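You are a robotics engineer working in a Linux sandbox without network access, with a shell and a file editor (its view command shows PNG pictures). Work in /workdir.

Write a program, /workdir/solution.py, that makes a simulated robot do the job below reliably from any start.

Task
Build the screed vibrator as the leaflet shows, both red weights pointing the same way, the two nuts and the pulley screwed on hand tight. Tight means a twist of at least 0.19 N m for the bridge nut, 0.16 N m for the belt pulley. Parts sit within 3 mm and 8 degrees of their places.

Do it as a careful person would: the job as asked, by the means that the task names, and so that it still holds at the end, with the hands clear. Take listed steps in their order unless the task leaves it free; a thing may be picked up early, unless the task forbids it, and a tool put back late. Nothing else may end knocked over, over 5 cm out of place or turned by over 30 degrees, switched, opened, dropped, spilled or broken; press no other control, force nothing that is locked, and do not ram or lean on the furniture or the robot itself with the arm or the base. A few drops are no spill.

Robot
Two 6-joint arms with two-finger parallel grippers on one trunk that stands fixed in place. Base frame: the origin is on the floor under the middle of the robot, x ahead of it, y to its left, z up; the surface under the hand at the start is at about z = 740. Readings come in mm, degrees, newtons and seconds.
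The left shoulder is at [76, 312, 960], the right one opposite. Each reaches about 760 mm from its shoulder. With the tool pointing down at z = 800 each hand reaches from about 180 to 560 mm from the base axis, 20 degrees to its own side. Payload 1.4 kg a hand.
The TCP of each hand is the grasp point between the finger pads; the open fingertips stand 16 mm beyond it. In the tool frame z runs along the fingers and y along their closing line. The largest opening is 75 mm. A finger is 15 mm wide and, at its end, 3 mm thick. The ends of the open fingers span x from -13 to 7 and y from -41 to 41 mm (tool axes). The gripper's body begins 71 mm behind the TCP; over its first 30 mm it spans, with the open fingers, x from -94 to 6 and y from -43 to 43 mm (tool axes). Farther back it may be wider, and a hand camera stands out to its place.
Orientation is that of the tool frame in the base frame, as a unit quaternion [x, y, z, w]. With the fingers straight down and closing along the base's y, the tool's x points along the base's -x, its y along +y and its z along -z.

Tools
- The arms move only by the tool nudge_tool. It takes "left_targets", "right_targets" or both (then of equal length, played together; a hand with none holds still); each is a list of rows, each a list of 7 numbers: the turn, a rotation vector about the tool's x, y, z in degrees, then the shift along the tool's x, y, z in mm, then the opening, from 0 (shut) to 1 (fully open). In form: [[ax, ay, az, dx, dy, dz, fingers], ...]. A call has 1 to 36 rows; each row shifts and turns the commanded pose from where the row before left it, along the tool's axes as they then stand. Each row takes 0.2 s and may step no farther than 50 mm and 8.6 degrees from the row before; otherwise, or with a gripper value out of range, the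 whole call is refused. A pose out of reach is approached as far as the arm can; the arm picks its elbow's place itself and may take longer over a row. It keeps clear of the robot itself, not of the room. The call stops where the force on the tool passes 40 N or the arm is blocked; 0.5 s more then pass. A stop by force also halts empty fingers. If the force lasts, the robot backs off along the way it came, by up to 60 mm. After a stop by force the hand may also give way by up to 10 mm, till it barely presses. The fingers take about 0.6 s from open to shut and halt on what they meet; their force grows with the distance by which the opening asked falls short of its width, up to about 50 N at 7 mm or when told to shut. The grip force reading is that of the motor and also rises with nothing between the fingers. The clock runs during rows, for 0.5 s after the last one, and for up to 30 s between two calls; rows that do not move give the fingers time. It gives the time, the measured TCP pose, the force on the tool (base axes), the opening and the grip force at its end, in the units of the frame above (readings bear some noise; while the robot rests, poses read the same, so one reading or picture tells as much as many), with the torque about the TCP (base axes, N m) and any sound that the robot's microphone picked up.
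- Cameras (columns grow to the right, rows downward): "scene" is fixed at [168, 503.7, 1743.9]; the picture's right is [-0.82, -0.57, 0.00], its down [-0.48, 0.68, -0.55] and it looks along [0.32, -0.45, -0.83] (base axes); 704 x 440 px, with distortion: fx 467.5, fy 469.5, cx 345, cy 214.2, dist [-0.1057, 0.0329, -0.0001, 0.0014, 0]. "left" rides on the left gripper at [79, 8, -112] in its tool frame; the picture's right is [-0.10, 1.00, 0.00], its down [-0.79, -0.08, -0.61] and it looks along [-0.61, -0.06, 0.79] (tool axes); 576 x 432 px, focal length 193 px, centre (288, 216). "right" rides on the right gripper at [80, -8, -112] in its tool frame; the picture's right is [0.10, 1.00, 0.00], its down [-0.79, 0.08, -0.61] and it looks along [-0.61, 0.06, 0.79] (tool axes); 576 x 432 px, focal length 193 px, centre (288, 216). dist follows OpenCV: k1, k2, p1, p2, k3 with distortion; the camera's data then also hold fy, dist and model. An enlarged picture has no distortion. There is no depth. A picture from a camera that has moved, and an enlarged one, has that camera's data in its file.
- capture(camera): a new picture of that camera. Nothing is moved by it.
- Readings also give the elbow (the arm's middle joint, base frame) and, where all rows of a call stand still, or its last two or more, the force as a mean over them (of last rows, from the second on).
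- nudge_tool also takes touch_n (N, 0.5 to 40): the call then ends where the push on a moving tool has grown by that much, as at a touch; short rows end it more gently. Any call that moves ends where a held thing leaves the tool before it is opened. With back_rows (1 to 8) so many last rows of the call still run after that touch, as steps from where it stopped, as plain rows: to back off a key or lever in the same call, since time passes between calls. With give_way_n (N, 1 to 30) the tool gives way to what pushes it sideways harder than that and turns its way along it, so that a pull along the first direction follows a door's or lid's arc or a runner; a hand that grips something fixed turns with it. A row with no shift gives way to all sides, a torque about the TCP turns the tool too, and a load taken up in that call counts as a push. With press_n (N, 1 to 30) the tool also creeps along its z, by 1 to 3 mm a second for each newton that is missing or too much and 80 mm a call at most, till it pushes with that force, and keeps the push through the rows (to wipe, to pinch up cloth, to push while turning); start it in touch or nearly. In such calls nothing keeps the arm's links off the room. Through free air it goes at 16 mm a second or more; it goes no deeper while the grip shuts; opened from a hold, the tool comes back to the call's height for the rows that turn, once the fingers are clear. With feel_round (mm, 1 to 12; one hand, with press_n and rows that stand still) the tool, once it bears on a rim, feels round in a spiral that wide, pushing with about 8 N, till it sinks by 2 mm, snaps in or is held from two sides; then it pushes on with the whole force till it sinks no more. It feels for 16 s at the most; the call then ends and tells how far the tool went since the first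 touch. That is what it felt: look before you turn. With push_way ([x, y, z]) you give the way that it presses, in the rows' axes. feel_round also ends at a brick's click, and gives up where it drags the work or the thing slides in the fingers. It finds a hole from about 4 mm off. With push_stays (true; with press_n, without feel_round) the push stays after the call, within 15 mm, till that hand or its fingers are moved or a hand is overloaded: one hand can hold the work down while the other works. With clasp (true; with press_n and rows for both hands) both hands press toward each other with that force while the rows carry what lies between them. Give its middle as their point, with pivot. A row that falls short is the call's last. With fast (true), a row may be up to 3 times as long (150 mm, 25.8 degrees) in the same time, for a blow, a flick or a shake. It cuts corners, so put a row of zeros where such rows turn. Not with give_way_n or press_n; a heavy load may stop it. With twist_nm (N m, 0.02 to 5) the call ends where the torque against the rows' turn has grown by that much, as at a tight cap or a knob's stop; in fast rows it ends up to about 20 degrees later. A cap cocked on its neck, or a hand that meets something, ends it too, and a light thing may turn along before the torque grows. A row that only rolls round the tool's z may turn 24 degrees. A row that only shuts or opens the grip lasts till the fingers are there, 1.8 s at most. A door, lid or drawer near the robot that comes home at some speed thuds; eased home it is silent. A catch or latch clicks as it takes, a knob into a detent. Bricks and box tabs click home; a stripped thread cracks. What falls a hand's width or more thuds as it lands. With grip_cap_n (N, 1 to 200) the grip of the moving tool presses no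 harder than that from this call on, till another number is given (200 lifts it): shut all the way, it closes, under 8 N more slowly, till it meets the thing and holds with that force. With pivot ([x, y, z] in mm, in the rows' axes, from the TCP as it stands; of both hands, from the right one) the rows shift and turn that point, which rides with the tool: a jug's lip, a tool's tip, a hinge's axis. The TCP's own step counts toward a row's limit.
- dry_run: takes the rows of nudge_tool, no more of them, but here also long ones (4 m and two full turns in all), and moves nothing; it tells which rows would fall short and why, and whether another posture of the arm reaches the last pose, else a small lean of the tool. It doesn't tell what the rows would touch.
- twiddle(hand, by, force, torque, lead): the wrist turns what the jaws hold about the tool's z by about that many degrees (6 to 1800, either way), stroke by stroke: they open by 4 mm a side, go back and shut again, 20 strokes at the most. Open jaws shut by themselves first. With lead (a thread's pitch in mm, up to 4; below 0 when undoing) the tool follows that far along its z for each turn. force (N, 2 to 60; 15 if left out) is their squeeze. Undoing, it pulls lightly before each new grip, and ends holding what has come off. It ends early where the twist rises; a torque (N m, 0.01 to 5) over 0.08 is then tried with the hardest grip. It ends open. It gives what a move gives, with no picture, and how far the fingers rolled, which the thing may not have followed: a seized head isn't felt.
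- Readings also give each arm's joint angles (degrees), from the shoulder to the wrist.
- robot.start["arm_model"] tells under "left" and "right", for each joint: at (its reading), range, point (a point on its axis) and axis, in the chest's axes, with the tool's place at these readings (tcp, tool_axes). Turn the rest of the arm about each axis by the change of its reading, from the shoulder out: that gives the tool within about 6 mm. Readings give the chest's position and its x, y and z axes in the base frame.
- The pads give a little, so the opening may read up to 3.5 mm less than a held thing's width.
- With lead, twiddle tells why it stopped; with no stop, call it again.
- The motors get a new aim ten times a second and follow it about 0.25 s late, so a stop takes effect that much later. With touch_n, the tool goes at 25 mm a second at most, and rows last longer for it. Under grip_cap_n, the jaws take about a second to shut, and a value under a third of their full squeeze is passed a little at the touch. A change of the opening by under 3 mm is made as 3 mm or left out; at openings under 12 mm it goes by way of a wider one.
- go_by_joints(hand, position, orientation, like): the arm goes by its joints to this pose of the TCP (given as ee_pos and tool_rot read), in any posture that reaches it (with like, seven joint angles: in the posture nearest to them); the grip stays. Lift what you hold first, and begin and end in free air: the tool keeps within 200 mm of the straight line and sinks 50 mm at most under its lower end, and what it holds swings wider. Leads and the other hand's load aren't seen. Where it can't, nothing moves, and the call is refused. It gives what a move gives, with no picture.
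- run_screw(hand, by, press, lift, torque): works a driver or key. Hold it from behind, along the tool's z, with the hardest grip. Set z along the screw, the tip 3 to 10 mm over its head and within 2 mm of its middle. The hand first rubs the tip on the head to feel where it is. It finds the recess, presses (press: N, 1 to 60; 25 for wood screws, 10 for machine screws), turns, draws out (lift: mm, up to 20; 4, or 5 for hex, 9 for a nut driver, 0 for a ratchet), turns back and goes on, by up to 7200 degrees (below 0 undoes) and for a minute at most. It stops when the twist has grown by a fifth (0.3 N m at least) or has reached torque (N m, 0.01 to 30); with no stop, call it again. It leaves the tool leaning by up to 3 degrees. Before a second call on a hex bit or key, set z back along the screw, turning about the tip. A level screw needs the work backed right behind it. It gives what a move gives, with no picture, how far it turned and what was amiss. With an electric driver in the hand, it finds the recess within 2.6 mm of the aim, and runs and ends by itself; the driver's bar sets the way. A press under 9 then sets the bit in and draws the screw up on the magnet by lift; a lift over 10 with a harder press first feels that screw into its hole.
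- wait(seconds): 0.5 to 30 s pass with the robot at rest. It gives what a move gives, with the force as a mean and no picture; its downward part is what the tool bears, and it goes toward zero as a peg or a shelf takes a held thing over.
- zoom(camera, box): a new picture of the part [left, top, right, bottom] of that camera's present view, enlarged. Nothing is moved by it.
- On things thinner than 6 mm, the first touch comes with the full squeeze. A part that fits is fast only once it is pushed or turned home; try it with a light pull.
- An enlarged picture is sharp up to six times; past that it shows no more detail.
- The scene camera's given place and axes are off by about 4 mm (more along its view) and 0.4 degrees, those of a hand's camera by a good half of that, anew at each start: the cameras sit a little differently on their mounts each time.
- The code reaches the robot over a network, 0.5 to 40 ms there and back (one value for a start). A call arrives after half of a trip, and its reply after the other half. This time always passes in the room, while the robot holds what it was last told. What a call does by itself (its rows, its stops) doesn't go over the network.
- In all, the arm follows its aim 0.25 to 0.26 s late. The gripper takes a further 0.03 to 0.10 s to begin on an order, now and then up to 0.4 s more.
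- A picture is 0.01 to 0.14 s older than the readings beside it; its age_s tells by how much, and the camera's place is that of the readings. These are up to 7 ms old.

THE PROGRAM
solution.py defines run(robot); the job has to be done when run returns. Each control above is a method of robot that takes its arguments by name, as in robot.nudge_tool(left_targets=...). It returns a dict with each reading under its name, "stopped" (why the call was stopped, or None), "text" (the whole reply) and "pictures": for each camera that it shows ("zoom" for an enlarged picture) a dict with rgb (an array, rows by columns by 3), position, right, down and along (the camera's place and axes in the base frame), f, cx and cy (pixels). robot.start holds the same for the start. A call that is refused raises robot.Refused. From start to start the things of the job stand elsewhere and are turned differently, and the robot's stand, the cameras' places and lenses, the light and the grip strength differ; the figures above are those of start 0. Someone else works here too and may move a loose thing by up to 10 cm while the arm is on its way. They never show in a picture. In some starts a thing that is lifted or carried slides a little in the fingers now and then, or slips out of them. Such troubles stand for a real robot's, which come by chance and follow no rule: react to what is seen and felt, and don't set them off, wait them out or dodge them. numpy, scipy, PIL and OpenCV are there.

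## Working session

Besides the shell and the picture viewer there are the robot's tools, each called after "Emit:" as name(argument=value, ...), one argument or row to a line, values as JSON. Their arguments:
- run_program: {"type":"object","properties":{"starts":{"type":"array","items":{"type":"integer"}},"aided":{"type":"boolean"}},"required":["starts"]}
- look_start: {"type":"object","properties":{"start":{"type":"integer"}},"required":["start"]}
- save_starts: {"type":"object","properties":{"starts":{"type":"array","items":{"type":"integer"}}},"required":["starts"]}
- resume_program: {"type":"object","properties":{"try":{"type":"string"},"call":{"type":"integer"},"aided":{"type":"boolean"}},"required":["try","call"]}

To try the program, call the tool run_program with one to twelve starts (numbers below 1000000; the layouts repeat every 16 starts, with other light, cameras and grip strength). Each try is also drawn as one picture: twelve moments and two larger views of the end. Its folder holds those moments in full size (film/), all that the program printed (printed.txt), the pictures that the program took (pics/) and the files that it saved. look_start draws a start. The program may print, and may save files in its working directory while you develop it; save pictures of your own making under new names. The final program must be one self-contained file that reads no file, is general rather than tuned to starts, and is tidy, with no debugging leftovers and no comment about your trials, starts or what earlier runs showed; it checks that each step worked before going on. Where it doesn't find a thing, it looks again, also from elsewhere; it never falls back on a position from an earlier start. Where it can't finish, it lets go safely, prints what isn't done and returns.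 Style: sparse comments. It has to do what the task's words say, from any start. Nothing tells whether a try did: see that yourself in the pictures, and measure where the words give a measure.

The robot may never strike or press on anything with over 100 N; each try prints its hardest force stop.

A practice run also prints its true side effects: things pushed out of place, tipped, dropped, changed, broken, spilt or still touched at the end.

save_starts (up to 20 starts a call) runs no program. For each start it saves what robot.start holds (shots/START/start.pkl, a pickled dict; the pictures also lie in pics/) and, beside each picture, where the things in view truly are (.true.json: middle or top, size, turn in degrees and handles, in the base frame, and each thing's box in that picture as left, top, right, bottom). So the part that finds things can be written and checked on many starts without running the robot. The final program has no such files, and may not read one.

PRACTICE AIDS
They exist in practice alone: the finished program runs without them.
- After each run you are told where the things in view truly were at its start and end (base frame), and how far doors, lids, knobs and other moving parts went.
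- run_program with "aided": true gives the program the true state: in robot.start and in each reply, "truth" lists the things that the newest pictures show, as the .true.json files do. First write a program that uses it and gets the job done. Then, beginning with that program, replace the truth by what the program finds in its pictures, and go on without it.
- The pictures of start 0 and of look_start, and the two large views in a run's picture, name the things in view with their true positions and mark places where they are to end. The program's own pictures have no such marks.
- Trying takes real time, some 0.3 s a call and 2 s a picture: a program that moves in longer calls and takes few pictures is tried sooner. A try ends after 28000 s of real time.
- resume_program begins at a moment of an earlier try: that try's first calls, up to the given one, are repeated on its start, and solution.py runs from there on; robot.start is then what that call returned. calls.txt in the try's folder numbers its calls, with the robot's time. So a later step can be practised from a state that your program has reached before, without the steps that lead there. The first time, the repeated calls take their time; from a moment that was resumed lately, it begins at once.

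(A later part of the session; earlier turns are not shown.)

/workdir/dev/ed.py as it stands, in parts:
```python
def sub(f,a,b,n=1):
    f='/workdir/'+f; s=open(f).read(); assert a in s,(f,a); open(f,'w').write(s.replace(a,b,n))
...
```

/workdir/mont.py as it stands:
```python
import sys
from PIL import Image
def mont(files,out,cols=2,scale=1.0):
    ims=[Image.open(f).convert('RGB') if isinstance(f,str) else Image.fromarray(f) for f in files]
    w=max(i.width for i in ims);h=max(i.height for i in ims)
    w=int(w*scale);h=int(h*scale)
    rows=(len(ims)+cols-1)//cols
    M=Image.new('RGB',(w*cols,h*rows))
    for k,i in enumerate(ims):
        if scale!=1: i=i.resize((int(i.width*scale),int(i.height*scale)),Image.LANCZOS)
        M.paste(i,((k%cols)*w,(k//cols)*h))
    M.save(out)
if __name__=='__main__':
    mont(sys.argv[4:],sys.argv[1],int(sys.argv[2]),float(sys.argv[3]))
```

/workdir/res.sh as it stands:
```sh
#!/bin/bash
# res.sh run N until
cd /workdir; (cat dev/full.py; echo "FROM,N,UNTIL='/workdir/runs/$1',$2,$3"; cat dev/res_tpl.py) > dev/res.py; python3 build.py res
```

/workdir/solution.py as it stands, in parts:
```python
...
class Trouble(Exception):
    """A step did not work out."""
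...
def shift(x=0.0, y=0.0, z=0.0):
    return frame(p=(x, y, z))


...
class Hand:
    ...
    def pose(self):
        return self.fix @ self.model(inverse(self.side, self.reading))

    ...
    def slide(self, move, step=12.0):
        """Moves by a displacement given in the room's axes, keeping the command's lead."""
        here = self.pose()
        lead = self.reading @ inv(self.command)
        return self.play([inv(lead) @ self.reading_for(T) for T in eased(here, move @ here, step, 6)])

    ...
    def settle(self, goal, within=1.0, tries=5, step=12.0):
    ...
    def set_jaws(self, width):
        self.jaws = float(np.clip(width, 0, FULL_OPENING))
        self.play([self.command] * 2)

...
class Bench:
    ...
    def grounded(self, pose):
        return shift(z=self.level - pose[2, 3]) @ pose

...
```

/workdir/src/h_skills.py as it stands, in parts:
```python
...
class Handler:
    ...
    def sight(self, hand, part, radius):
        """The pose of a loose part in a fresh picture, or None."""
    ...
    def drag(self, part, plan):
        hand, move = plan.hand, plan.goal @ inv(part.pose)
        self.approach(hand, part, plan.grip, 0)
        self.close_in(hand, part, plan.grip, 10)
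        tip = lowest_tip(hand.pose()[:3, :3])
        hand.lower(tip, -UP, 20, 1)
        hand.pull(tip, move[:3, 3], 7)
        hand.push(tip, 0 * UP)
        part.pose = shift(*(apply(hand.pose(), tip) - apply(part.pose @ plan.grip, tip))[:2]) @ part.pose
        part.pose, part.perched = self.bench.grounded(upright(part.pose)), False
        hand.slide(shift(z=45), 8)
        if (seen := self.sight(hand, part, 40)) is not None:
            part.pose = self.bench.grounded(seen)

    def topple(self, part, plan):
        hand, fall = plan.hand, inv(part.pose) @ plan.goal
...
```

```bash
cd /workdir && cat dev/x1.py; cat dev/res_tpl.py; cat dev/full.py; cat dev/dbg.py; ls runs/064_start97 runs/056_start97 | head -50; python3 mont.py v/m.png 2 1.0 runs/064_start97/a.png runs/064_start97/b.png runs/064_start97/c.png runs/064_start97/d.png
```

```text
def run(robot):
    robot=Rec(robot); LOGF[0]=None
    A=resume(robot,'/workdir/runs/056_start97',3); h=A.bench.hands[1]; h.note(robot.start); h.fix=np.eye(4); h.jaws=0
    C=pickle.load(open('/workdir/runs/056_start97/log.pkl','rb'))
    h.command=h.reading; h.rebase()
    def shot(n):
        v=h.look(apply(h.pose(),(0,0,15)),35); cv2.imwrite(f'{n}.png',v.rgb[...,::-1]); print(n,apply(h.pose(),(0,0,15)),h.opening)
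    print(np.round(h.pose()[:3,:3],2))
    shot('a')
    h.slide(shift(*(25*h.pose()[:3,:3]@(-0.41,0,-0.91))),4); shot('b')
    h.set_jaws(20); shot('c')
    h.set_jaws(0); shot('d')
_checkpoint=checkpoint
def checkpoint(A):
    _checkpoint(A)
    if len(A.done)>=UNTIL: raise Trouble('test over')
def run(robot):
    import traceback
    robot=Rec(robot); QUIET.update(['cal','base','yellow','fingers','   try']); LOGF[0]=open('log.txt','w')
    global print
    def print(*a,_p=print,**k):
        _p(*a,**k); log('PRINT',*a)
    A=resume(robot,FROM,N)
    for h in A.bench.hands:
        old=h.reading; h.note(robot.start)
        if norm((old-h.reading)[:3,3])>8: h.command=h.reading; h.rebase(); h.parked=False; h.jaws=h.opening; log("rebased",h.name)
    try: A.build()
    except Trouble as t: print('GAVE UP',t)
    except Exception: print(traceback.format_exc()[-900:])
    try: A.leave()
    finally: savelog(); print('time',round(time.time()-T0))
def run(robot):
    import traceback
    robot=Rec(robot); QUIET.update(['cal','base','yellow','fingers','   try']); LOGF[0]=open('log.txt','w')
    global print
    def print(*a,_p=print,**k):
        _p(*a,**k); log('PRINT',*a)
    A=Assembly(Bench(robot))
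    try:
        A.bench.get_bearings(); A.survey.everything(); checkpoint(A)
        A.build()
    except Trouble as t: print('GAVE UP',t)
    except Exception: print(traceback.format_exc()[-900:])
    try: A.leave()
    finally: savelog(); print('time',round(time.time()-T0))

# ======== development only ========
import pickle, os, time, glob, json
np.set_printoptions(precision=2,suppress=True,linewidth=170)
def draw(view,shape,T,im=None,scale=1.5,others=(),col=None):
    if im is None: im=cv2.resize(view.rgb,None,fx=scale,fy=scale,interpolation=cv2.INTER_CUBIC)
    P,D,_=view.edges(shape,T,others)
    if len(P):
        X=apply(T,P); uv=view.pixels(X); n=(view.pixels(X+.2*D@T[:3,:3].T)-uv)[:,::-1]*(1,-1); n/=np.linalg.norm(n,axis=1)[:,None]+1e-9
        d,w=view.match(uv,n,1.)
        for p,q in zip((uv+.5)*scale-.5,w): cv2.circle(im,tuple(np.round(p*16).astype(int)),14,col or ((0,255,0) if q>.3 else (255,0,255)),-1,cv2.LINE_AA,4)
    return im
T0=time.time(); CALLS=[]; KEPT=[0]
QUIET=set()
def log(*a):
    if a[0] in QUIET: return
    print(f'[{len(CALLS)}]',*[(round(x,2) if isinstance(x,float) else x) for x in a],flush=True)
def keep(name,view,shape,T,others=()):
    KEPT[0]+=1
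    os.makedirs('k',exist_ok=True)
    cv2.imwrite(f'k/{len(CALLS):04d}_{name}.jpg',draw(view,shape,T,others=others)[...,::-1],[1,88])
class Rec:
    def __init__(s,robot):
        s.r=robot; s.start=robot.start; s.Refused=robot.Refused; s.truth=robot.start.get('truth')
    def __getattr__(s,n):
        f=getattr(s.r,n)
        def g(**k):
            t=time.time(); r=f(**k)
            d={a:b for a,b in r.items() if a!='pictures'}; d['pictures']={a:{c:x for c,x in b.items() if c!='rgb'} for a,b in r.get('pictures',{}).items()}
            d['real']=time.time()-t; CALLS.append((n,k,d))
            if r.get('truth'): s.truth=r['truth']
            return r
        return g
def savelog(): pickle.dump(CALLS,open('log.pkl','wb'))
def extra(r): return [l for l in r['text'].split('\n') if not l.startswith(('left_','right_','chest','clock')) and 'joints allow' not in l]
KINDS={'sealed bearing':BEARING,'vibrator shaft':SHAFT,'eccentric weight':WEIGHT,'brass spacer':SPACER,'bearing bridge':BRIDGE,'bridge nut':NUT,'belt pulley':PULLEY,'shaft block':BLOCK}
def from_truth(t):
    k=KINDS[t['name']]
    return Part(k,frame(rz(t['yaw']+(30 if k is NUT else 0)),(*t['centre'][:2],740))@shift(*np.negative(k.middle)))
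def seed(b,truth):
    b.parts=[from_truth(t) for t in truth if t['name'] in KINDS]
    if not any(p.kind is BLOCK for p in b.parts): b.parts.append(Part(BLOCK,b.base.pose@shift(80,200)))
def dump(b,name):
    st=dict(ground=b.ground,base=b.base.pose,level=b.level,clutter=b.clutter,parts=[('lying' if p.kind is LYING_SHAFT else p.kind.name,p.pose,p.state,p.in_hand) for p in b.parts],
      sightings=[(h.name,*r) for h,*r in b.sightings],
      hands=[{**{k:v for k,v in h.__dict__.items() if k not in('robot','held','reply')},'held':b.parts.index(h.held) if h.held else None} for h in b.hands])
    pickle.dump(st,open(f'{name}.pkl','wb')); print(name,len(CALLS),end='; ',flush=True)
def restore(robot,path):
    st=pickle.load(open(path,'rb')); b=Bench.__new__(Bench); b.robot=robot; K={k.name:k for k in KINDS.values()}; K['lying']=LYING_SHAFT
    b.base=Part(BASE,st['base'],'fixture'); b.level=st['level']; b.clutter=st['clutter']
    b.parts=[Part(K[n],p,s,None if i is None else inv(i),i) for n,p,s,i in st['parts']]; b.hands=[]
    for d in st['hands']:
        h=Hand.__new__(Hand); h.__dict__.update(d); h.robot=robot; h.resting=False; h.held=None if d['held'] is None else b.parts[d['held']]; b.hands.append(h)
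    b.ground=st.get('ground'); b.failures=[]; b.landmarks=[]
    H={h.name:h for h in b.hands}; b.sightings=[(H[n],*r[:2]) for n,*r in st['sightings']]
    return b
def tr(robot,name,near=(520,50)):
    c=[t for t in robot.truth or [] if t['name']==name]
    if not c: return None
    t=min(c,key=lambda t:norm(np.array(t['centre'])[:2]-near)); return [*t['centre'],t.get('tilt'),t['yaw']]

def keep_mask(name,view,colours,bench,tried):
    im=view.rgb.copy(); w=colours.wood; im[~w]=(im[~w]*.7+np.array((0,30,70))).astype(np.uint8)
    im=cv2.resize(im,None,fx=1.5,fy=1.5)
    for shape,T in bench.screens(view): draw(view,shape,T,im)
    for uv in tried: cv2.drawMarker(im,tuple((uv*1.5).astype(int)),(255,0,0))
    os.makedirs('k',exist_ok=True); cv2.imwrite(f'k/{len(CALLS):04d}_{name}.jpg',im[...,::-1],[1,85])
def keep_map(sv,name='map'):
    im=np.zeros((*sv.seen.shape,3),np.uint8); im[sv.seen]=(90,90,90); im[sv.bare]=(70,130,170); b=sv.bench
    P=sv.grid.reshape(-1,3)+(b.level+5)*UP
    for boxes,col in ((b.clutter,(0,0,255)),([x for p in [b.base,*b.parts] for x in p.boxes()],(0,255,0))):
        for bx in boxes: im[(Obstacles([bx],0).gaps(P)[0]<0).reshape(sv.seen.shape)]=col
    os.makedirs('k',exist_ok=True); cv2.imwrite(f'k/{name}.png',cv2.resize(im.transpose(1,0,2)[::-1,::-1],None,fx=2,fy=2,interpolation=0))
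LOGF=[None]
def log(*a):
    if a[0] in QUIET: return
    line=' '.join([f'[{len(CALLS)} {time.time()-T0:.0f}s]',*[str(round(x,2) if isinstance(x,float) else x) for x in a]])
    if LOGF[0]: LOGF[0].write(line+'\n'); LOGF[0].flush()
    else: print(line,flush=True)
def checkpoint(A):
    n=len(A.done); b=A.bench
    if b.robot is None: return
    pickle.dump([b.parts.index(s.part) if s.part else None for s in A.stages],open(f'c{n}.stages','wb'))
    dump(b,f'c{n}'); savelog(); log('DONE',n,A.done[-1].name if n else 'survey')
def resume(robot,path,n):
    b=restore(robot,f'{path}/c{n}.pkl'); A=Assembly(b)
    for s,i in zip(A.stages,pickle.load(open(f'{path}/c{n}.stages','rb'))): s.part=None if i is None else b.parts[i]
    A.done=A.stages[:n]; b.landmarks=[s.part for s in A.done if s.kind is BRIDGE]; return A
runs/056_start97:
c0.pkl
c0.stages
c1.pkl
c1.stages
c10.pkl
c10.stages
c2.pkl
c2.stages
c3.pkl
c3.stages
c4.pkl
c4.stages
c5.pkl
c5.stages
c6.pkl
c6.stages
c7.pkl
c7.stages
c8.pkl
c8.stages
c9.pkl
c9.stages
calls.txt
film
film.png
k
log.pkl
log.txt
pics
printed.txt
solution.py

runs/064_start97:
a.png
b.png
c.png
calls.txt
d.png
film
film.png
pics
printed.txt
solution.py
```

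View /workdir/v/m.png

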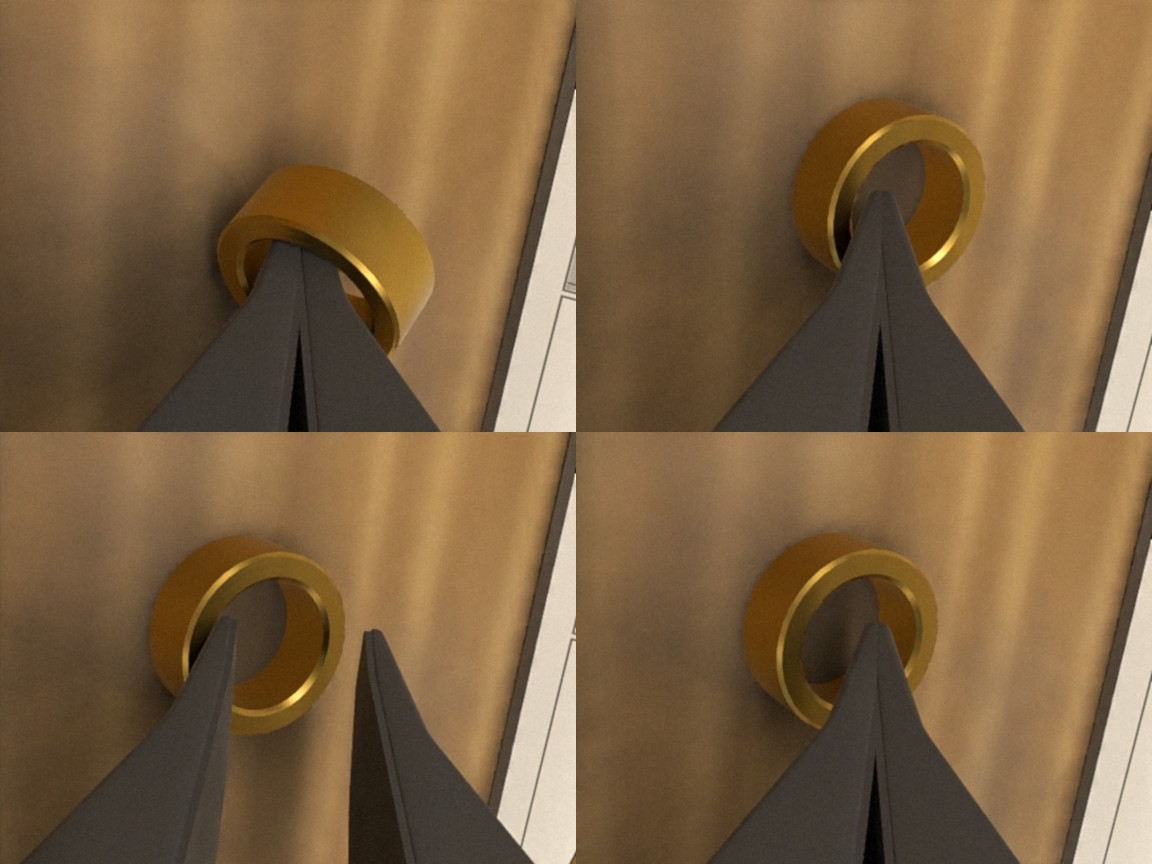

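```bash
cd /workdir && cat runs/064_start97/printed.txt; grep -n "plan\|PRINT\|DONE" runs/056_start97/log.txt | head -40; grep -h " drag " runs/05[1346]_*/log.txt | wc -l; grep " drag " runs/05[1346]_*/log.txt | cut -c1-200; sed -n 1,330p src/b_shapes.py | grep -n "TIP_CORNERS\|PAD\b\|def finger\|def gripper" 
```

```text
[[-0.1   0.83  0.55]
 [ 0.98 -0.01  0.2 ]
 [ 0.17  0.56 -0.81]]
[2 391s] swinging 0.68 0.15
a [ 691.6  -177.43  746.75] 0.0
[6 396s] swinging 0.71 0.31
b [ 676.41 -191.62  754.08] 0.0
c [ 680.05 -191.17  758.77] 20.1
d [ 677.16 -191.7   757.59] 0.0
32:[102 230s] PRINT c0 102
33:[102 230s] DONE 0 survey
34:[102 230s] plan bearing [ 361.46 -203.19] right fit 21.39 gap 7.0 tilt 22.0 to [ 568.96 -122.11] 0.0
38:[106 236s] PRINT lower bearing: the bearing is not where it was
41:[115 247s] plan bearing [ 314.31 -173.49] right fit 20.8 gap 7.0 tilt 22.0 to [ 568.96 -122.11] 0.0
75:[194 339s] PRINT c1 194
76:[194 339s] DONE 1 lower bearing
77:[194 339s] plan shaft [512.89 275.43] left move 61.06 gap 7.0 tilt 22.0 to [290.   0.] 0.0
92:[247 401s] plan shaft [290.67  -1.65] right fit 30.81 gap 7.0 tilt 22.0 to [ 568.96 -122.11] 0.0
114:[299 461s] PRINT c2 299
115:[299 461s] DONE 2 shaft
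116:[299 461s] plan weight [466.14 -90.62] right fit 26.89 gap 7.0 tilt 29.0 to [ 569.46 -122.25] 0.0
145:[372 560s] PRINT c3 372
146:[372 560s] DONE 3 lower weight
147:[372 562s] plan spacer [694.35 -54.86] right drag 16.1 gap 0 tilt 38.0 to [ 694.35 -174.86] 0.0
156:[399 593s] plan spacer [ 690.63 -180.6 ] right move 45.1 gap 7.0 tilt 42.0 to [ 390. -125.] 0.0
197:[439 643s] PRINT spacer: the spacer is not where it was
573:[857 1271s] PRINT spacer: not found: spacer
593:[886 1322s] plan spacer [ 659.57 -392.63] right fit 17.17 gap 7.0 tilt 36.0 to [ 566.63 -122.08] 0.0
627:[975 1426s] PRINT c4 975
628:[975 1426s] DONE 4 spacer
629:[975 1426s] plan weight [ 531.97 -338.44] right move 56.02 gap 7.0 tilt 15.0 to [ 423.5  -214.72] 0.0
643:[1030 1479s] plan weight [ 415.21 -199.68] right fit 28.33 gap 7.0 tilt 22.0 to [ 568.17 -122.53] 0.0
670:[1108 1574s] PRINT c5 1108
671:[1108 1574s] DONE 5 upper weight
672:[1108 1575s] plan bearing [547.71  47.44] right fit 29.27 gap 7.0 tilt 29.0 to [ 563.81 -122.11] 0.0
683:[1144 1600s] PRINT upper bearing: the fingers did not get around the bearing
685:[1150 1605s] plan bearing [547.71  47.44] right fit 26.92 gap 7.0 tilt 36.0 to [ 563.81 -122.11] 0.0
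740:[1259 1760s] PRINT c6 1259
741:[1259 1760s] DONE 6 upper bearing
742:[1259 1760s] plan bridge [ 557.84 -572.68] right fit 22.41 gap 7.0 tilt 29.0 to [ 568.96 -122.11] 0.0
805:[1391 2012s] PRINT c7 1391
806:[1391 2012s] DONE 7 bridge
807:[1391 2012s] plan nut [513.36 322.47] left move 49.66 gap 7.0 tilt 22.0 to [290.   0.] 0.0
818:[1438 2065s] plan nut [288.12  -1.72] right fit 19.3 gap 7.0 tilt 22.0 to [ 566.14 -194.06] 120
953:[1701 2499s] PRINT c8 1701
954:[1701 2499s] DONE 8 first nut
955:[1701 2499s] plan nut [571.84 377.1 ] left move 38.79 gap 7.0 tilt 22.0 to [315.   0.] 0.0
969:[1759 2554s] plan nut [313.9    0.65] right fit 8.68 gap 7.0 tilt 36.0 to [571.77 -50.17] 60
1249:[2279 3216s] PRINT c9 2279
31
runs/051_start42/log.txt:[411 546s] plan weight [ 162.17 -470.47] right drag 12.32 gap 0 tilt 10.0 to [ 200.38 -507.26] 0.0
runs/051_start43/log.txt:[1101 1454s] plan nut [740.09 369.23] left drag 18.31 gap 0 tilt 44.0 to [618.85 439.23] 0.0
runs/051_start45/log.txt:[1067 1454s] plan nut [751.51 345.21] left drag 18.85 gap 0 tilt 50.0 to [645.26 373.68] 0.0
runs/051_start47/log.txt:[429 575s] plan bearing [154.4  458.28] left drag 11.69 gap 0 tilt 10.0 to [194.4  527.56] 0.0
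runs/051_start49/log.txt:[392 543s] plan spacer [695.61 -51.44] right drag 13.66 gap 0 tilt 38.0 to [ 695.61 -161.44] 0.0
runs/051_start53/log.txt:[708 901s] plan bridge [530.79 394.96] left drag 21.74 gap 0 tilt 15.0 to [530.79 454.96] 0.0
runs/051_start54/log.txt:[228 398s] plan weight [ 388.3  -129.69] left drag 23.44 gap 0 tilt 15.0 to [ 353.06 -102.68] 0.0
runs/051_start57/log.txt:[714 929s] plan bridge [ 668.41 -365.33] right drag 21.24 gap 0 tilt 38.0 to [ 648.41 -330.69] 0.0
runs/051_start57/log.txt:[731 945s] plan bridge [ 652.09 -342.13] right drag 22.04 gap 0 tilt 30.0 to [ 641.73 -303.5 ] 0.0
runs/053_start73/log.txt:[629 1175s] plan bridge [ 668.2  -365.21] right drag 21.25 gap 0 tilt 38.0 to [ 648.2  -330.57] 0.0
runs/053_start73/log.txt:[653 1207s] plan bridge [ 652.23 -340.43] right drag 22.04 gap 0 tilt 30.0 to [ 641.88 -301.8 ] 0.0
runs/053_start74/log.txt:[384 753s] plan weight [ 162.3 -471.3] right drag 12.31 gap 0 tilt 10.0 to [ 193.43 -501.03] 0.0
runs/053_start75/log.txt:[980 1822s] plan nut [746.96 369.78] left drag 18.32 gap 0 tilt 44.0 to [625.72 439.78] 0.0
runs/053_start77/log.txt:[958 1984s] plan nut [757.6  346.75] left drag 18.42 gap 0 tilt 50.0 to [647.6  346.75] 0.0
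runs/053_start79/log.txt:[507 946s] plan bearing [153.51 456.77] left drag 11.4 gap 0 tilt 10.0 to [193.51 526.05] 0.0
runs/053_start79/log.txt:[545 995s] plan bearing [155.29 459.47] left drag 11.75 gap 0 tilt 10.0 to [211.86 516.04] 0.0
runs/053_start81/log.txt:[392 807s] plan spacer [695.16 -53.35] right drag 12.6 gap 0 tilt 38.0 to [ 695.16 -133.35] 0.0
runs/053_start81/log.txt:[433 860s] plan spacer [ 697.72 -130.  ] right drag 18.07 gap 0 tilt 30.0 to [ 661.48 -265.23] 0.0
runs/054_start85/log.txt:[548 1102s] plan bridge [531.51 394.37] left drag 21.75 gap 0 tilt 15.0 to [531.51 454.37] 0.0
runs/054_start86/log.txt:[186 400s] plan weight [ 388.24 -129.67] left drag 23.51 gap 0 tilt 15.0 to [ 353.05 -102.67] 0.0
runs/054_start89/log.txt:[631 1210s] plan bridge [ 667.98 -365.91] right drag 21.25 gap 0 tilt 38.0 to [ 647.98 -331.27] 0.0
runs/054_start90/log.txt:[393 735s] plan weight [ 161.98 -471.29] right drag 12.3 gap 0 tilt 10.0 to [ 200.22 -508.06] 0.0
runs/054_start91/log.txt:[1092 2054s] plan nut [747.3  368.59] left drag 18.29 gap 0 tilt 44.0 to [626.06 438.59] 0.0
runs/054_start93/log.txt:[971 1833s] plan nut [758.63 346.47] left drag 18.42 gap 0 tilt 50.0 to [648.63 346.47] 0.0
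runs/054_start95/log.txt:[481 848s] plan bearing [154.93 458.07] left drag 11.43 gap 0 tilt 10.0 to [211.5  514.63] 0.0
runs/054_start95/log.txt:[509 891s] plan bearing [159.84 465.16] left drag 17.02 gap 0 tilt 10.0 to [209.34 514.65] 0.0
runs/056_start101/log.txt:[638 953s] plan bridge [531.47 392.91] left drag 21.44 gap 0 tilt 15.0 to [589.42 377.38] 0.0
runs/056_start102/log.txt:[256 434s] plan weight [ 384.7  -131.45] left drag 23.46 gap 0 tilt 15.0 to [336.18 -84.81] 0.0
runs/056_start105/log.txt:[622 964s] plan bridge [ 668.59 -365.74] right drag 21.24 gap 0 tilt 38.0 to [ 648.59 -331.1 ] 0.0
runs/056_start106/log.txt:[422 630s] plan weight [ 162.49 -470.12] right drag 20.0 gap 0 tilt 36.0 to [ 207.75 -514.  ] 0.0
runs/056_start97/log.txt:[372 562s] plan spacer [694.35 -54.86] right drag 16.1 gap 0 tilt 38.0 to [ 694.35 -174.86] 0.0
262:PAD = np.array([-1.0, 0.0, 9.0])
263:TIP_CORNERS = np.array(list(product((5.9, -7.4), (-2.8, 2.8), [14.8])))
266:def finger_edges(opening):
271:def gripper_hulls(opening):
284:def finger_cloud():
299:def gripper_cloud(opening):
```

```bash
cd /workdir && sed -n 147,160p runs/056_start97/log.txt | cut -c1-200; sed -n 255,322p src/b_shapes.py; for r in 051_start49 053_start81; do grep -A12 " drag " runs/$r/log.txt | cut -c1-160 | head -30; done
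```

```text
[372 562s] plan spacer [694.35 -54.86] right drag 16.1 gap 0 tilt 38.0 to [ 694.35 -174.86] 0.0
[372 562s] route 220 None 1.0 load 0
[375 567s] orient 0.76 0.37 [ 1.41 -1.11  0.97] [-0.16  0.   -0.11]
[376 568s] sight spacer 13 0.73 1.0 [1.25 0.67 0.37]
[378 569s] swinging 2.32 0.16
[383 572s] swinging 3.28 0.16
[387 575s] sight spacer 6 0.74 0.76 [-0.38  0.73  0.12]
[389 576s] swinging 1.62 0.0
[399 592s] sight spacer 40 0.24 0.18 [ 14.19 -30.75  -6.19]
[399 593s] plan spacer [ 690.63 -180.6 ] right move 45.1 gap 7.0 tilt 42.0 to [ 390. -125.] 0.0
[399 593s] route 175 None 1.0 load 0
[401 601s] swinging 6.25 0.47
[402 602s] swinging 3.48 0.43
[403 604s] swinging 3.04 0.3
# ---------------------------------------------------------------- the gripper

FULL_OPENING = 75.0
FINGER_LEVELS = (15.0, -13.0, -37.0, -47.0, -63.0)
FINGER_BACK = (-7.5, -40.0, -68.0, -94.0, -94.0)
FINGER_THICKNESS = (3.0, 7.6, 17.5, 24.0, 34.0)
FINGER_FRONT = 6.2
PAD = np.array([-1.0, 0.0, 9.0])
TIP_CORNERS = np.array(list(product((5.9, -7.4), (-2.8, 2.8), [14.8])))


def finger_edges(opening):
    corners = np.array([(5.8, 17.2, -36), (5.8, 7.56, -12.7), (5.9, 2.7, 14.6), (5.9, 0, 14.6), (-7.4, 0, 14.6), (-38.1, 0, -29)])
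    return [Wire((corners + (0, opening / 2 + 0.1, 0)) * (1, s, 1)) for s in (-1, 1)]


def gripper_hulls(opening):
    sections = [np.array(list(product((back - 1, FINGER_FRONT + 0.5), (opening / 2, opening / 2 + thick + 1), [z + 0.3])))
                for z, back, thick in zip(FINGER_LEVELS, FINGER_BACK, FINGER_THICKNESS)]
    hulls = [Hull(np.vstack([sections[i], sections[j]]) * (1, s, 1)) for i, j in ((0, 1), (1, 4)) for s in (-1, 1)]
    return hulls + [Hull(list(product((-94, 10), (-46, 46), (-62, -104)))), Hull(list(product((-76, -10), (-32, 32), (-104, -240))))]


def shell(xs, ys, zs, step):
    axes = [np.linspace(a, b, int(abs(b - a) / step) + 2) for a, b in (xs, ys, zs)]
    grid = np.array(list(product(*axes)))
    return grid[((grid == grid.min(0)) | (grid == grid.max(0))).any(1)]


def finger_cloud():
    slices = []
    for z in (15, 11, 7, 2, -4, -11, -19, -28, -37, -47, -55):
        back, thick = (np.interp(-z, np.negative(FINGER_LEVELS), v) for v in (FINGER_BACK, FINGER_THICKNESS))
        slices.append(np.c_[np.unique(shell((back, FINGER_FRONT), (0, thick), (0, 0), 7 if z > 0 else 12)[:, :2], axis=0)])
        slices[-1] = np.c_[slices[-1], np.full(len(slices[-1]), z)]
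    return np.vstack(slices)


FINGER_CLOUD = finger_cloud()
BODY_CLOUD = np.vstack([shell((-94, 8), (-43, 43), (-64, -101), 13), shell((-76, -12), (-32, 32), (-110, -250), 33),
                        shell((0, 70), (-8, 8), (-118, -134), 17), shell((72, 100), (-22, 22), (-106, -138), 15)])
ABOVE_TIPS = np.r_[np.tile(FINGER_CLOUD[:, 2] < -10, 2), np.ones(len(BODY_CLOUD), bool)]


def gripper_cloud(opening):
    finger = FINGER_CLOUD + (0, opening / 2, 0)
    return np.vstack([finger, finger * (1, -1, 1), BODY_CLOUD])


class Obstacles:
    def __init__(self, boxes, floor):
        poses, halves, radii = zip(*boxes)
        self.into, self.floor = np.array([inv(T) for T in poses]), floor
        self.half, self.radius = np.array(halves, float)[:, None], np.array(radii, float)[:, None]

    def gaps(self, points, pick=slice(None)):
        into, radius = self.into[pick], self.radius[pick]
        d = abs(points @ into[:, :3, :3].transpose(0, 2, 1) + into[:, None, :3, 3]) - self.half[pick]
        x, y = d[..., 0] + radius, d[..., 1] + radius
        flat = np.hypot(np.maximum(x, 0), np.maximum(y, 0)) + np.minimum(np.maximum(x, y), 0) - radius
        return np.hypot(np.maximum(flat, 0), np.maximum(d[..., 2], 0)) + np.minimum(np.maximum(flat, d[..., 2]), 0)

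    def clearance(self, points, enough=40.0):
        middle = (points.min(0) + points.max(0)) / 2
        near = self.gaps(middle[None])[:, 0] < np.linalg.norm(points - middle, axis=1).max() + enough
        return float(self.gaps(points, near).min(initial=enough))


[392 543s] plan spacer [695.61 -51.44] right drag 13.66 gap 0 tilt 38.0 to [ 695.61 -161.44] 0.0
[395 547s] orient 0.84 0.39 [ 1.25  0.23 -0.05] [-0.03 -0.06 -0.15]
[396 548s] sight spacer 13 0.77 1.0 [-0.34 -1.36 -0.13]
[398 549s] swinging 0.54 0.23
[402 551s] sight spacer 6 0.82 0.77 [-0.37 -0.45 -0.4 ]
[404 552s] swinging 1.73 0.2
[407 553s] swinging 0.65 0.16
[420 566s] swinging 0.51 0.11
[422 567s] sight spacer 40 0.87 1.0 [-3.32  0.82  0.  ]
[422 568s] plan spacer [ 698.9  -159.04] right move 38.47 gap 7.0 tilt 48.0 to [ 415. -175.] 0.0
[425 572s] orient 0.8 0.35 [ 0.63  0.42 -0.15] [-0.46 -0.48 -0.07]
[426 573s] sight spacer 13 0.79 1.0 [-0.02  1.11 -0.28]
[430 575s] swinging 2.3 0.3
[392 807s] plan spacer [695.16 -53.35] right drag 12.6 gap 0 tilt 38.0 to [ 695.16 -133.35] 0.0
[392 807s] route 220 None 1.0 load 0
[395 813s] orient 0.83 0.39 [ 1.7  -0.93  1.16] [-0.08 -0.09 -0.21]
[396 815s] sight spacer 13 0.8 1.0 [ 0.66 -1.58  1.02]
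[404 821s] swinging 0.57 0.0
[410 827s] sight spacer 6 0.8 0.81 [-0.61  0.5  -0.5 ]
[412 828s] swinging 0.57 0.0
[417 836s] swinging 2.25 0.24
[420 838s] swinging 1.97 0.29
[433 859s] sight spacer 40 0.88 1.0 [-1.59  0.45  0.37]
[433 860s] plan spacer [ 697.72 -130.  ] right drag 18.07 gap 0 tilt 30.0 to [ 661.48 -265.23] 0.0
[433 860s] route 0 None 1.53 load 0
[435 862s] swinging 0.79 0.11
[437 864s] orient 0.88 0.55 [1.36 0.7  0.52] [-0.43 -0.05  0.05]
[438 865s] sight spacer 13 0.85 1.0 [-0.85  1.24 -0.14]
[440 867s] swinging 0.81 0.15
[443 869s] swinging 1.35 0.19
[450 876s] swinging 0.77 0.08
[452 878s] sight spacer 6 0.83 0.85 [ 0.01 -0.67 -0.29]
[458 883s] swinging 1.99 0.16
[470 902s] sight spacer 40 0.92 0.95 [-1.92 -0.01 -1.5 ]
[470 903s] plan spacer [ 663.49 -265.99] right fit 17.09 gap 7.0 tilt 36.0 to [ 568.11 -122.7 ] 0.0
[470 903s] route 90 None 0.37 load 0
```

```bash
cd /workdir && python3 - <<'E'
import sys; sys.path.insert(0,'dev')
from ed import *
sub('src/h_skills.py','''        hand.slide(shift(z=45), 8)
        if (seen := self.sight(hand, part, 40)) is not None:
            part.pose = self.bench.grounded(seen)

''','''        self.unhook(hand, part)

    def unhook(self, hand, part):
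        """Draws the fingers out lengthwise; a ring that stays on them keeps them from opening."""
        end = hand.pose()
        for length in (16, 28, 40):
            hand.slide(shift(*(-length * end[:3, 2])), 5)
            hand.slide(shift(z=45 - 0.8 * length), 8)
            if (seen := self.sight(hand, part, 40)) is not None:
                part.pose = self.bench.grounded(seen)
                return
            hand.set_jaws(30)
            if hand.opening > 25:
                return
            hand.set_jaws(0)
            hand.settle(end, 2, 3, 6)
        raise Trouble(f"the {part.kind.name} hangs on the fingers")

''')
E
./res.sh 056_start97 3 4; tail -5 solution.py
```

```text
    try: A.build()
    except Trouble as t: print('GAVE UP',t)
    except Exception: print(traceback.format_exc()[-900:])
    try: A.leave()
    finally: savelog(); print('time',round(time.time()-T0))
```

Emit:
resume_program(
  try="056_start97",
  call=372,
)

```text
start 97: the program ran to its end; ended at 668 s after 146 calls; force stops 0; side effects: none; picture: runs/065_start97/film.png
truly, at the start (base frame, mm): sealed bearing middle [368.0, -189.0, 746.0], turned -147.0 degrees; vibrator shaft middle [500.0, 295.0, 791.0], turned -40.0 degrees; eccentric weight middle [468.0, -70.0, 749.0], turned -127.0 degrees; brass spacer middle [692.0, -26.0, 746.0], turned 28.0 degrees; eccentric weight middle [542.0, -315.0, 749.0], turned 58.0 degrees; sealed bearing middle [544.0, 69.0, 746.0], turned -29.0 degrees; bearing bridge middle [580.0, -544.0, 747.0], turned -155.0 degrees; bridge nut middle [559.0, 395.0, 746.0], turned 64.0 degrees; bridge nut middle [502.0, 338.0, 746.0], turned 79.0 degrees; belt pulley middle [421.0, -316.0, 750.0], turned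 -79.0 degrees
truly, at the end (base frame, mm): sealed bearing middle [570.0, -100.0, 765.0], turned -174.0 degrees; vibrator shaft middle [569.0, -101.0, 810.0], turned -151.0 degrees; eccentric weight middle [553.0, -101.0, 786.0], turned -91.0 degrees; brass spacer middle [569.0, -100.0, 802.0], turned -3.0 degrees; eccentric weight middle [542.0, -315.0, 749.0], turned 58.0 degrees; sealed bearing middle [544.0, 69.0, 746.0], turned -29.0 degrees; bearing bridge middle [580.0, -544.0, 747.0], turned -155.0 degrees; bridge nut middle [559.0, 395.0, 746.0], turned 64.0 degrees; bridge nut middle [502.0, 338.0, 746.0], turned 79.0 degrees; belt pulley middle [421.0, -316.0, 750.0], turned -79.0 degrees
c4 145; GAVE UP test over
time 546
```

```bash
cd /workdir && cut -c1-170 runs/065_start97/log.txt | grep -v swinging | head -40
```

```text
[0 374s] plan spacer [694.35 -54.86] right drag 16.1 gap 0 tilt 38.0 to [ 694.35 -174.86] 0.0
[0 374s] route 220 None 1.0 load 0
[3 379s] orient 0.77 0.37 [ 1.45 -0.87  0.86] [ 0.08 -0.11 -0.13]
[4 379s] sight spacer 13 0.74 1.0 [1.34 0.82 0.28]
[9 383s] sight spacer 6 0.76 0.76 [-0.47  0.44 -0.18]
[19 400s] sight spacer 40 0.81 0.95 [-6.15 -0.2  -0.55]
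[19 400s] plan spacer [ 696.79 -176.2 ] right move 41.27 gap 7.0 tilt 48.0 to [ 390. -125.] 0.0
[19 400s] route 130 None 0.05 load 0
[22 405s] orient 0.67 0.42 [ 0.34  1.35 -0.75] [-0.38  0.02 -0.08]
[23 406s] sight spacer 13 0.67 1.0 [ 0.65  5.58 -0.35]
[33 412s] sight spacer 6 0.66 1.0 [-0.52 -0.85  0.13]
[45 419s] grip error [-0.39 -0.29 -0.6 ] [ 0.03  0.02 -0.02]
[53 428s] held spacer 0.71 0.95 [-0.82 -0.48  0.45] [-0.16 -0.2   0.  ] 30.6
[53 428s] route 270 None 0.04 load 1.0
[56 436s] held spacer 0.78 0.95 [-0.07 -0.01  0.01] [ 0.14 -0.21  0.  ] 30.6
[64 447s] put down spacer [ 398.71 -119.88  739.91] 0.01
[65 448s] plan spacer [ 398.71 -119.88] right fit 20.9 gap 7.0 tilt 22.0 to [ 566.63 -122.08] 0.0
[65 448s] route 0 None 0.69 load 0
[68 451s] sight spacer 13 0.81 1.0 [ 0.53  0.84 -0.84]
[76 456s] sight spacer 6 0.82 1.0 [ 0.19 -0.75  0.25]
[91 466s] grip error [-0.2  -0.13  1.02] [ 0.3  -0.07 -0.1 ]
[99 476s] held spacer 0.84 0.89 [-0.24 -0.01 -0.28] [0.12 0.04 0.  ] 30.6
[99 476s] route 175 None 1.0 load 1.51
[102 481s] orient 0.83 0.75 [ 1.21 -1.6   0.13] [-0.07 -0.14 -0.22]
[103 482s] held spacer 0.84 0.9 [ 0.06  0.04 -0.09] [-0.08  0.05 -0.  ] 30.6
[104 482s] shaft 0.58 0.76 [ 0.   -0.    0.02] [3.97 0.38 0.  ] top [ 0.64 -6.57] yaw -94.53
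[107 487s] orient 0.82 0.76 [-0.35 -0.03  0.05] [ 0.   -0.05  0.04]
[107 487s] aim [1.08 0.53 2.51] [-0.02 -0.35  0.44]
[110 491s] orient 0.8 0.76 [ 0.14  0.14 -0.18] [ 0.01 -0.03 -0.02]
[110 491s] aim [-1.07  0.44 -0.12] [-0.1   0.21  0.28]
[113 495s] orient 0.8 0.76 [-0.23  0.18  0.35] [0.01 0.02 0.04]
[113 495s] aim [0.8  1.92 3.46] [ 0.23 -0.26 -0.09]
[116 500s] orient 0.82 0.76 [-0.36  0.84 -0.31] [-0.01 -0.03  0.07]
[116 500s] aim [-1.69  0.27 -5.28] [-0.03 -0.03  0.05]
[119 504s] orient 0.81 0.76 [ 0.18 -0.39  0.08] [ 0.02  0.01 -0.03]
[119 504s] aim [0.   0.65 1.86] [ 0.12 -0.27 -0.07]
[120 504s] held spacer 0.84 0.9 [-0.03 -0.03  0.02] [-0.08 -0.04 -0.  ] 30.6
[138 533s] orient 0.78 0.69 [-1.04  0.5  -1.51] [-0.1   0.16 -0.  ]
[138 533s] sink spacer 0 4 [ 1.45  1.35 -0.23] [2.04 1.29 0.84] [ 0.38 -0.49  0.1 ]
[143 541s] orient 0.82 0.75 [0.53 0.97 1.78] [ 0.05 -0.16  0.11]
```

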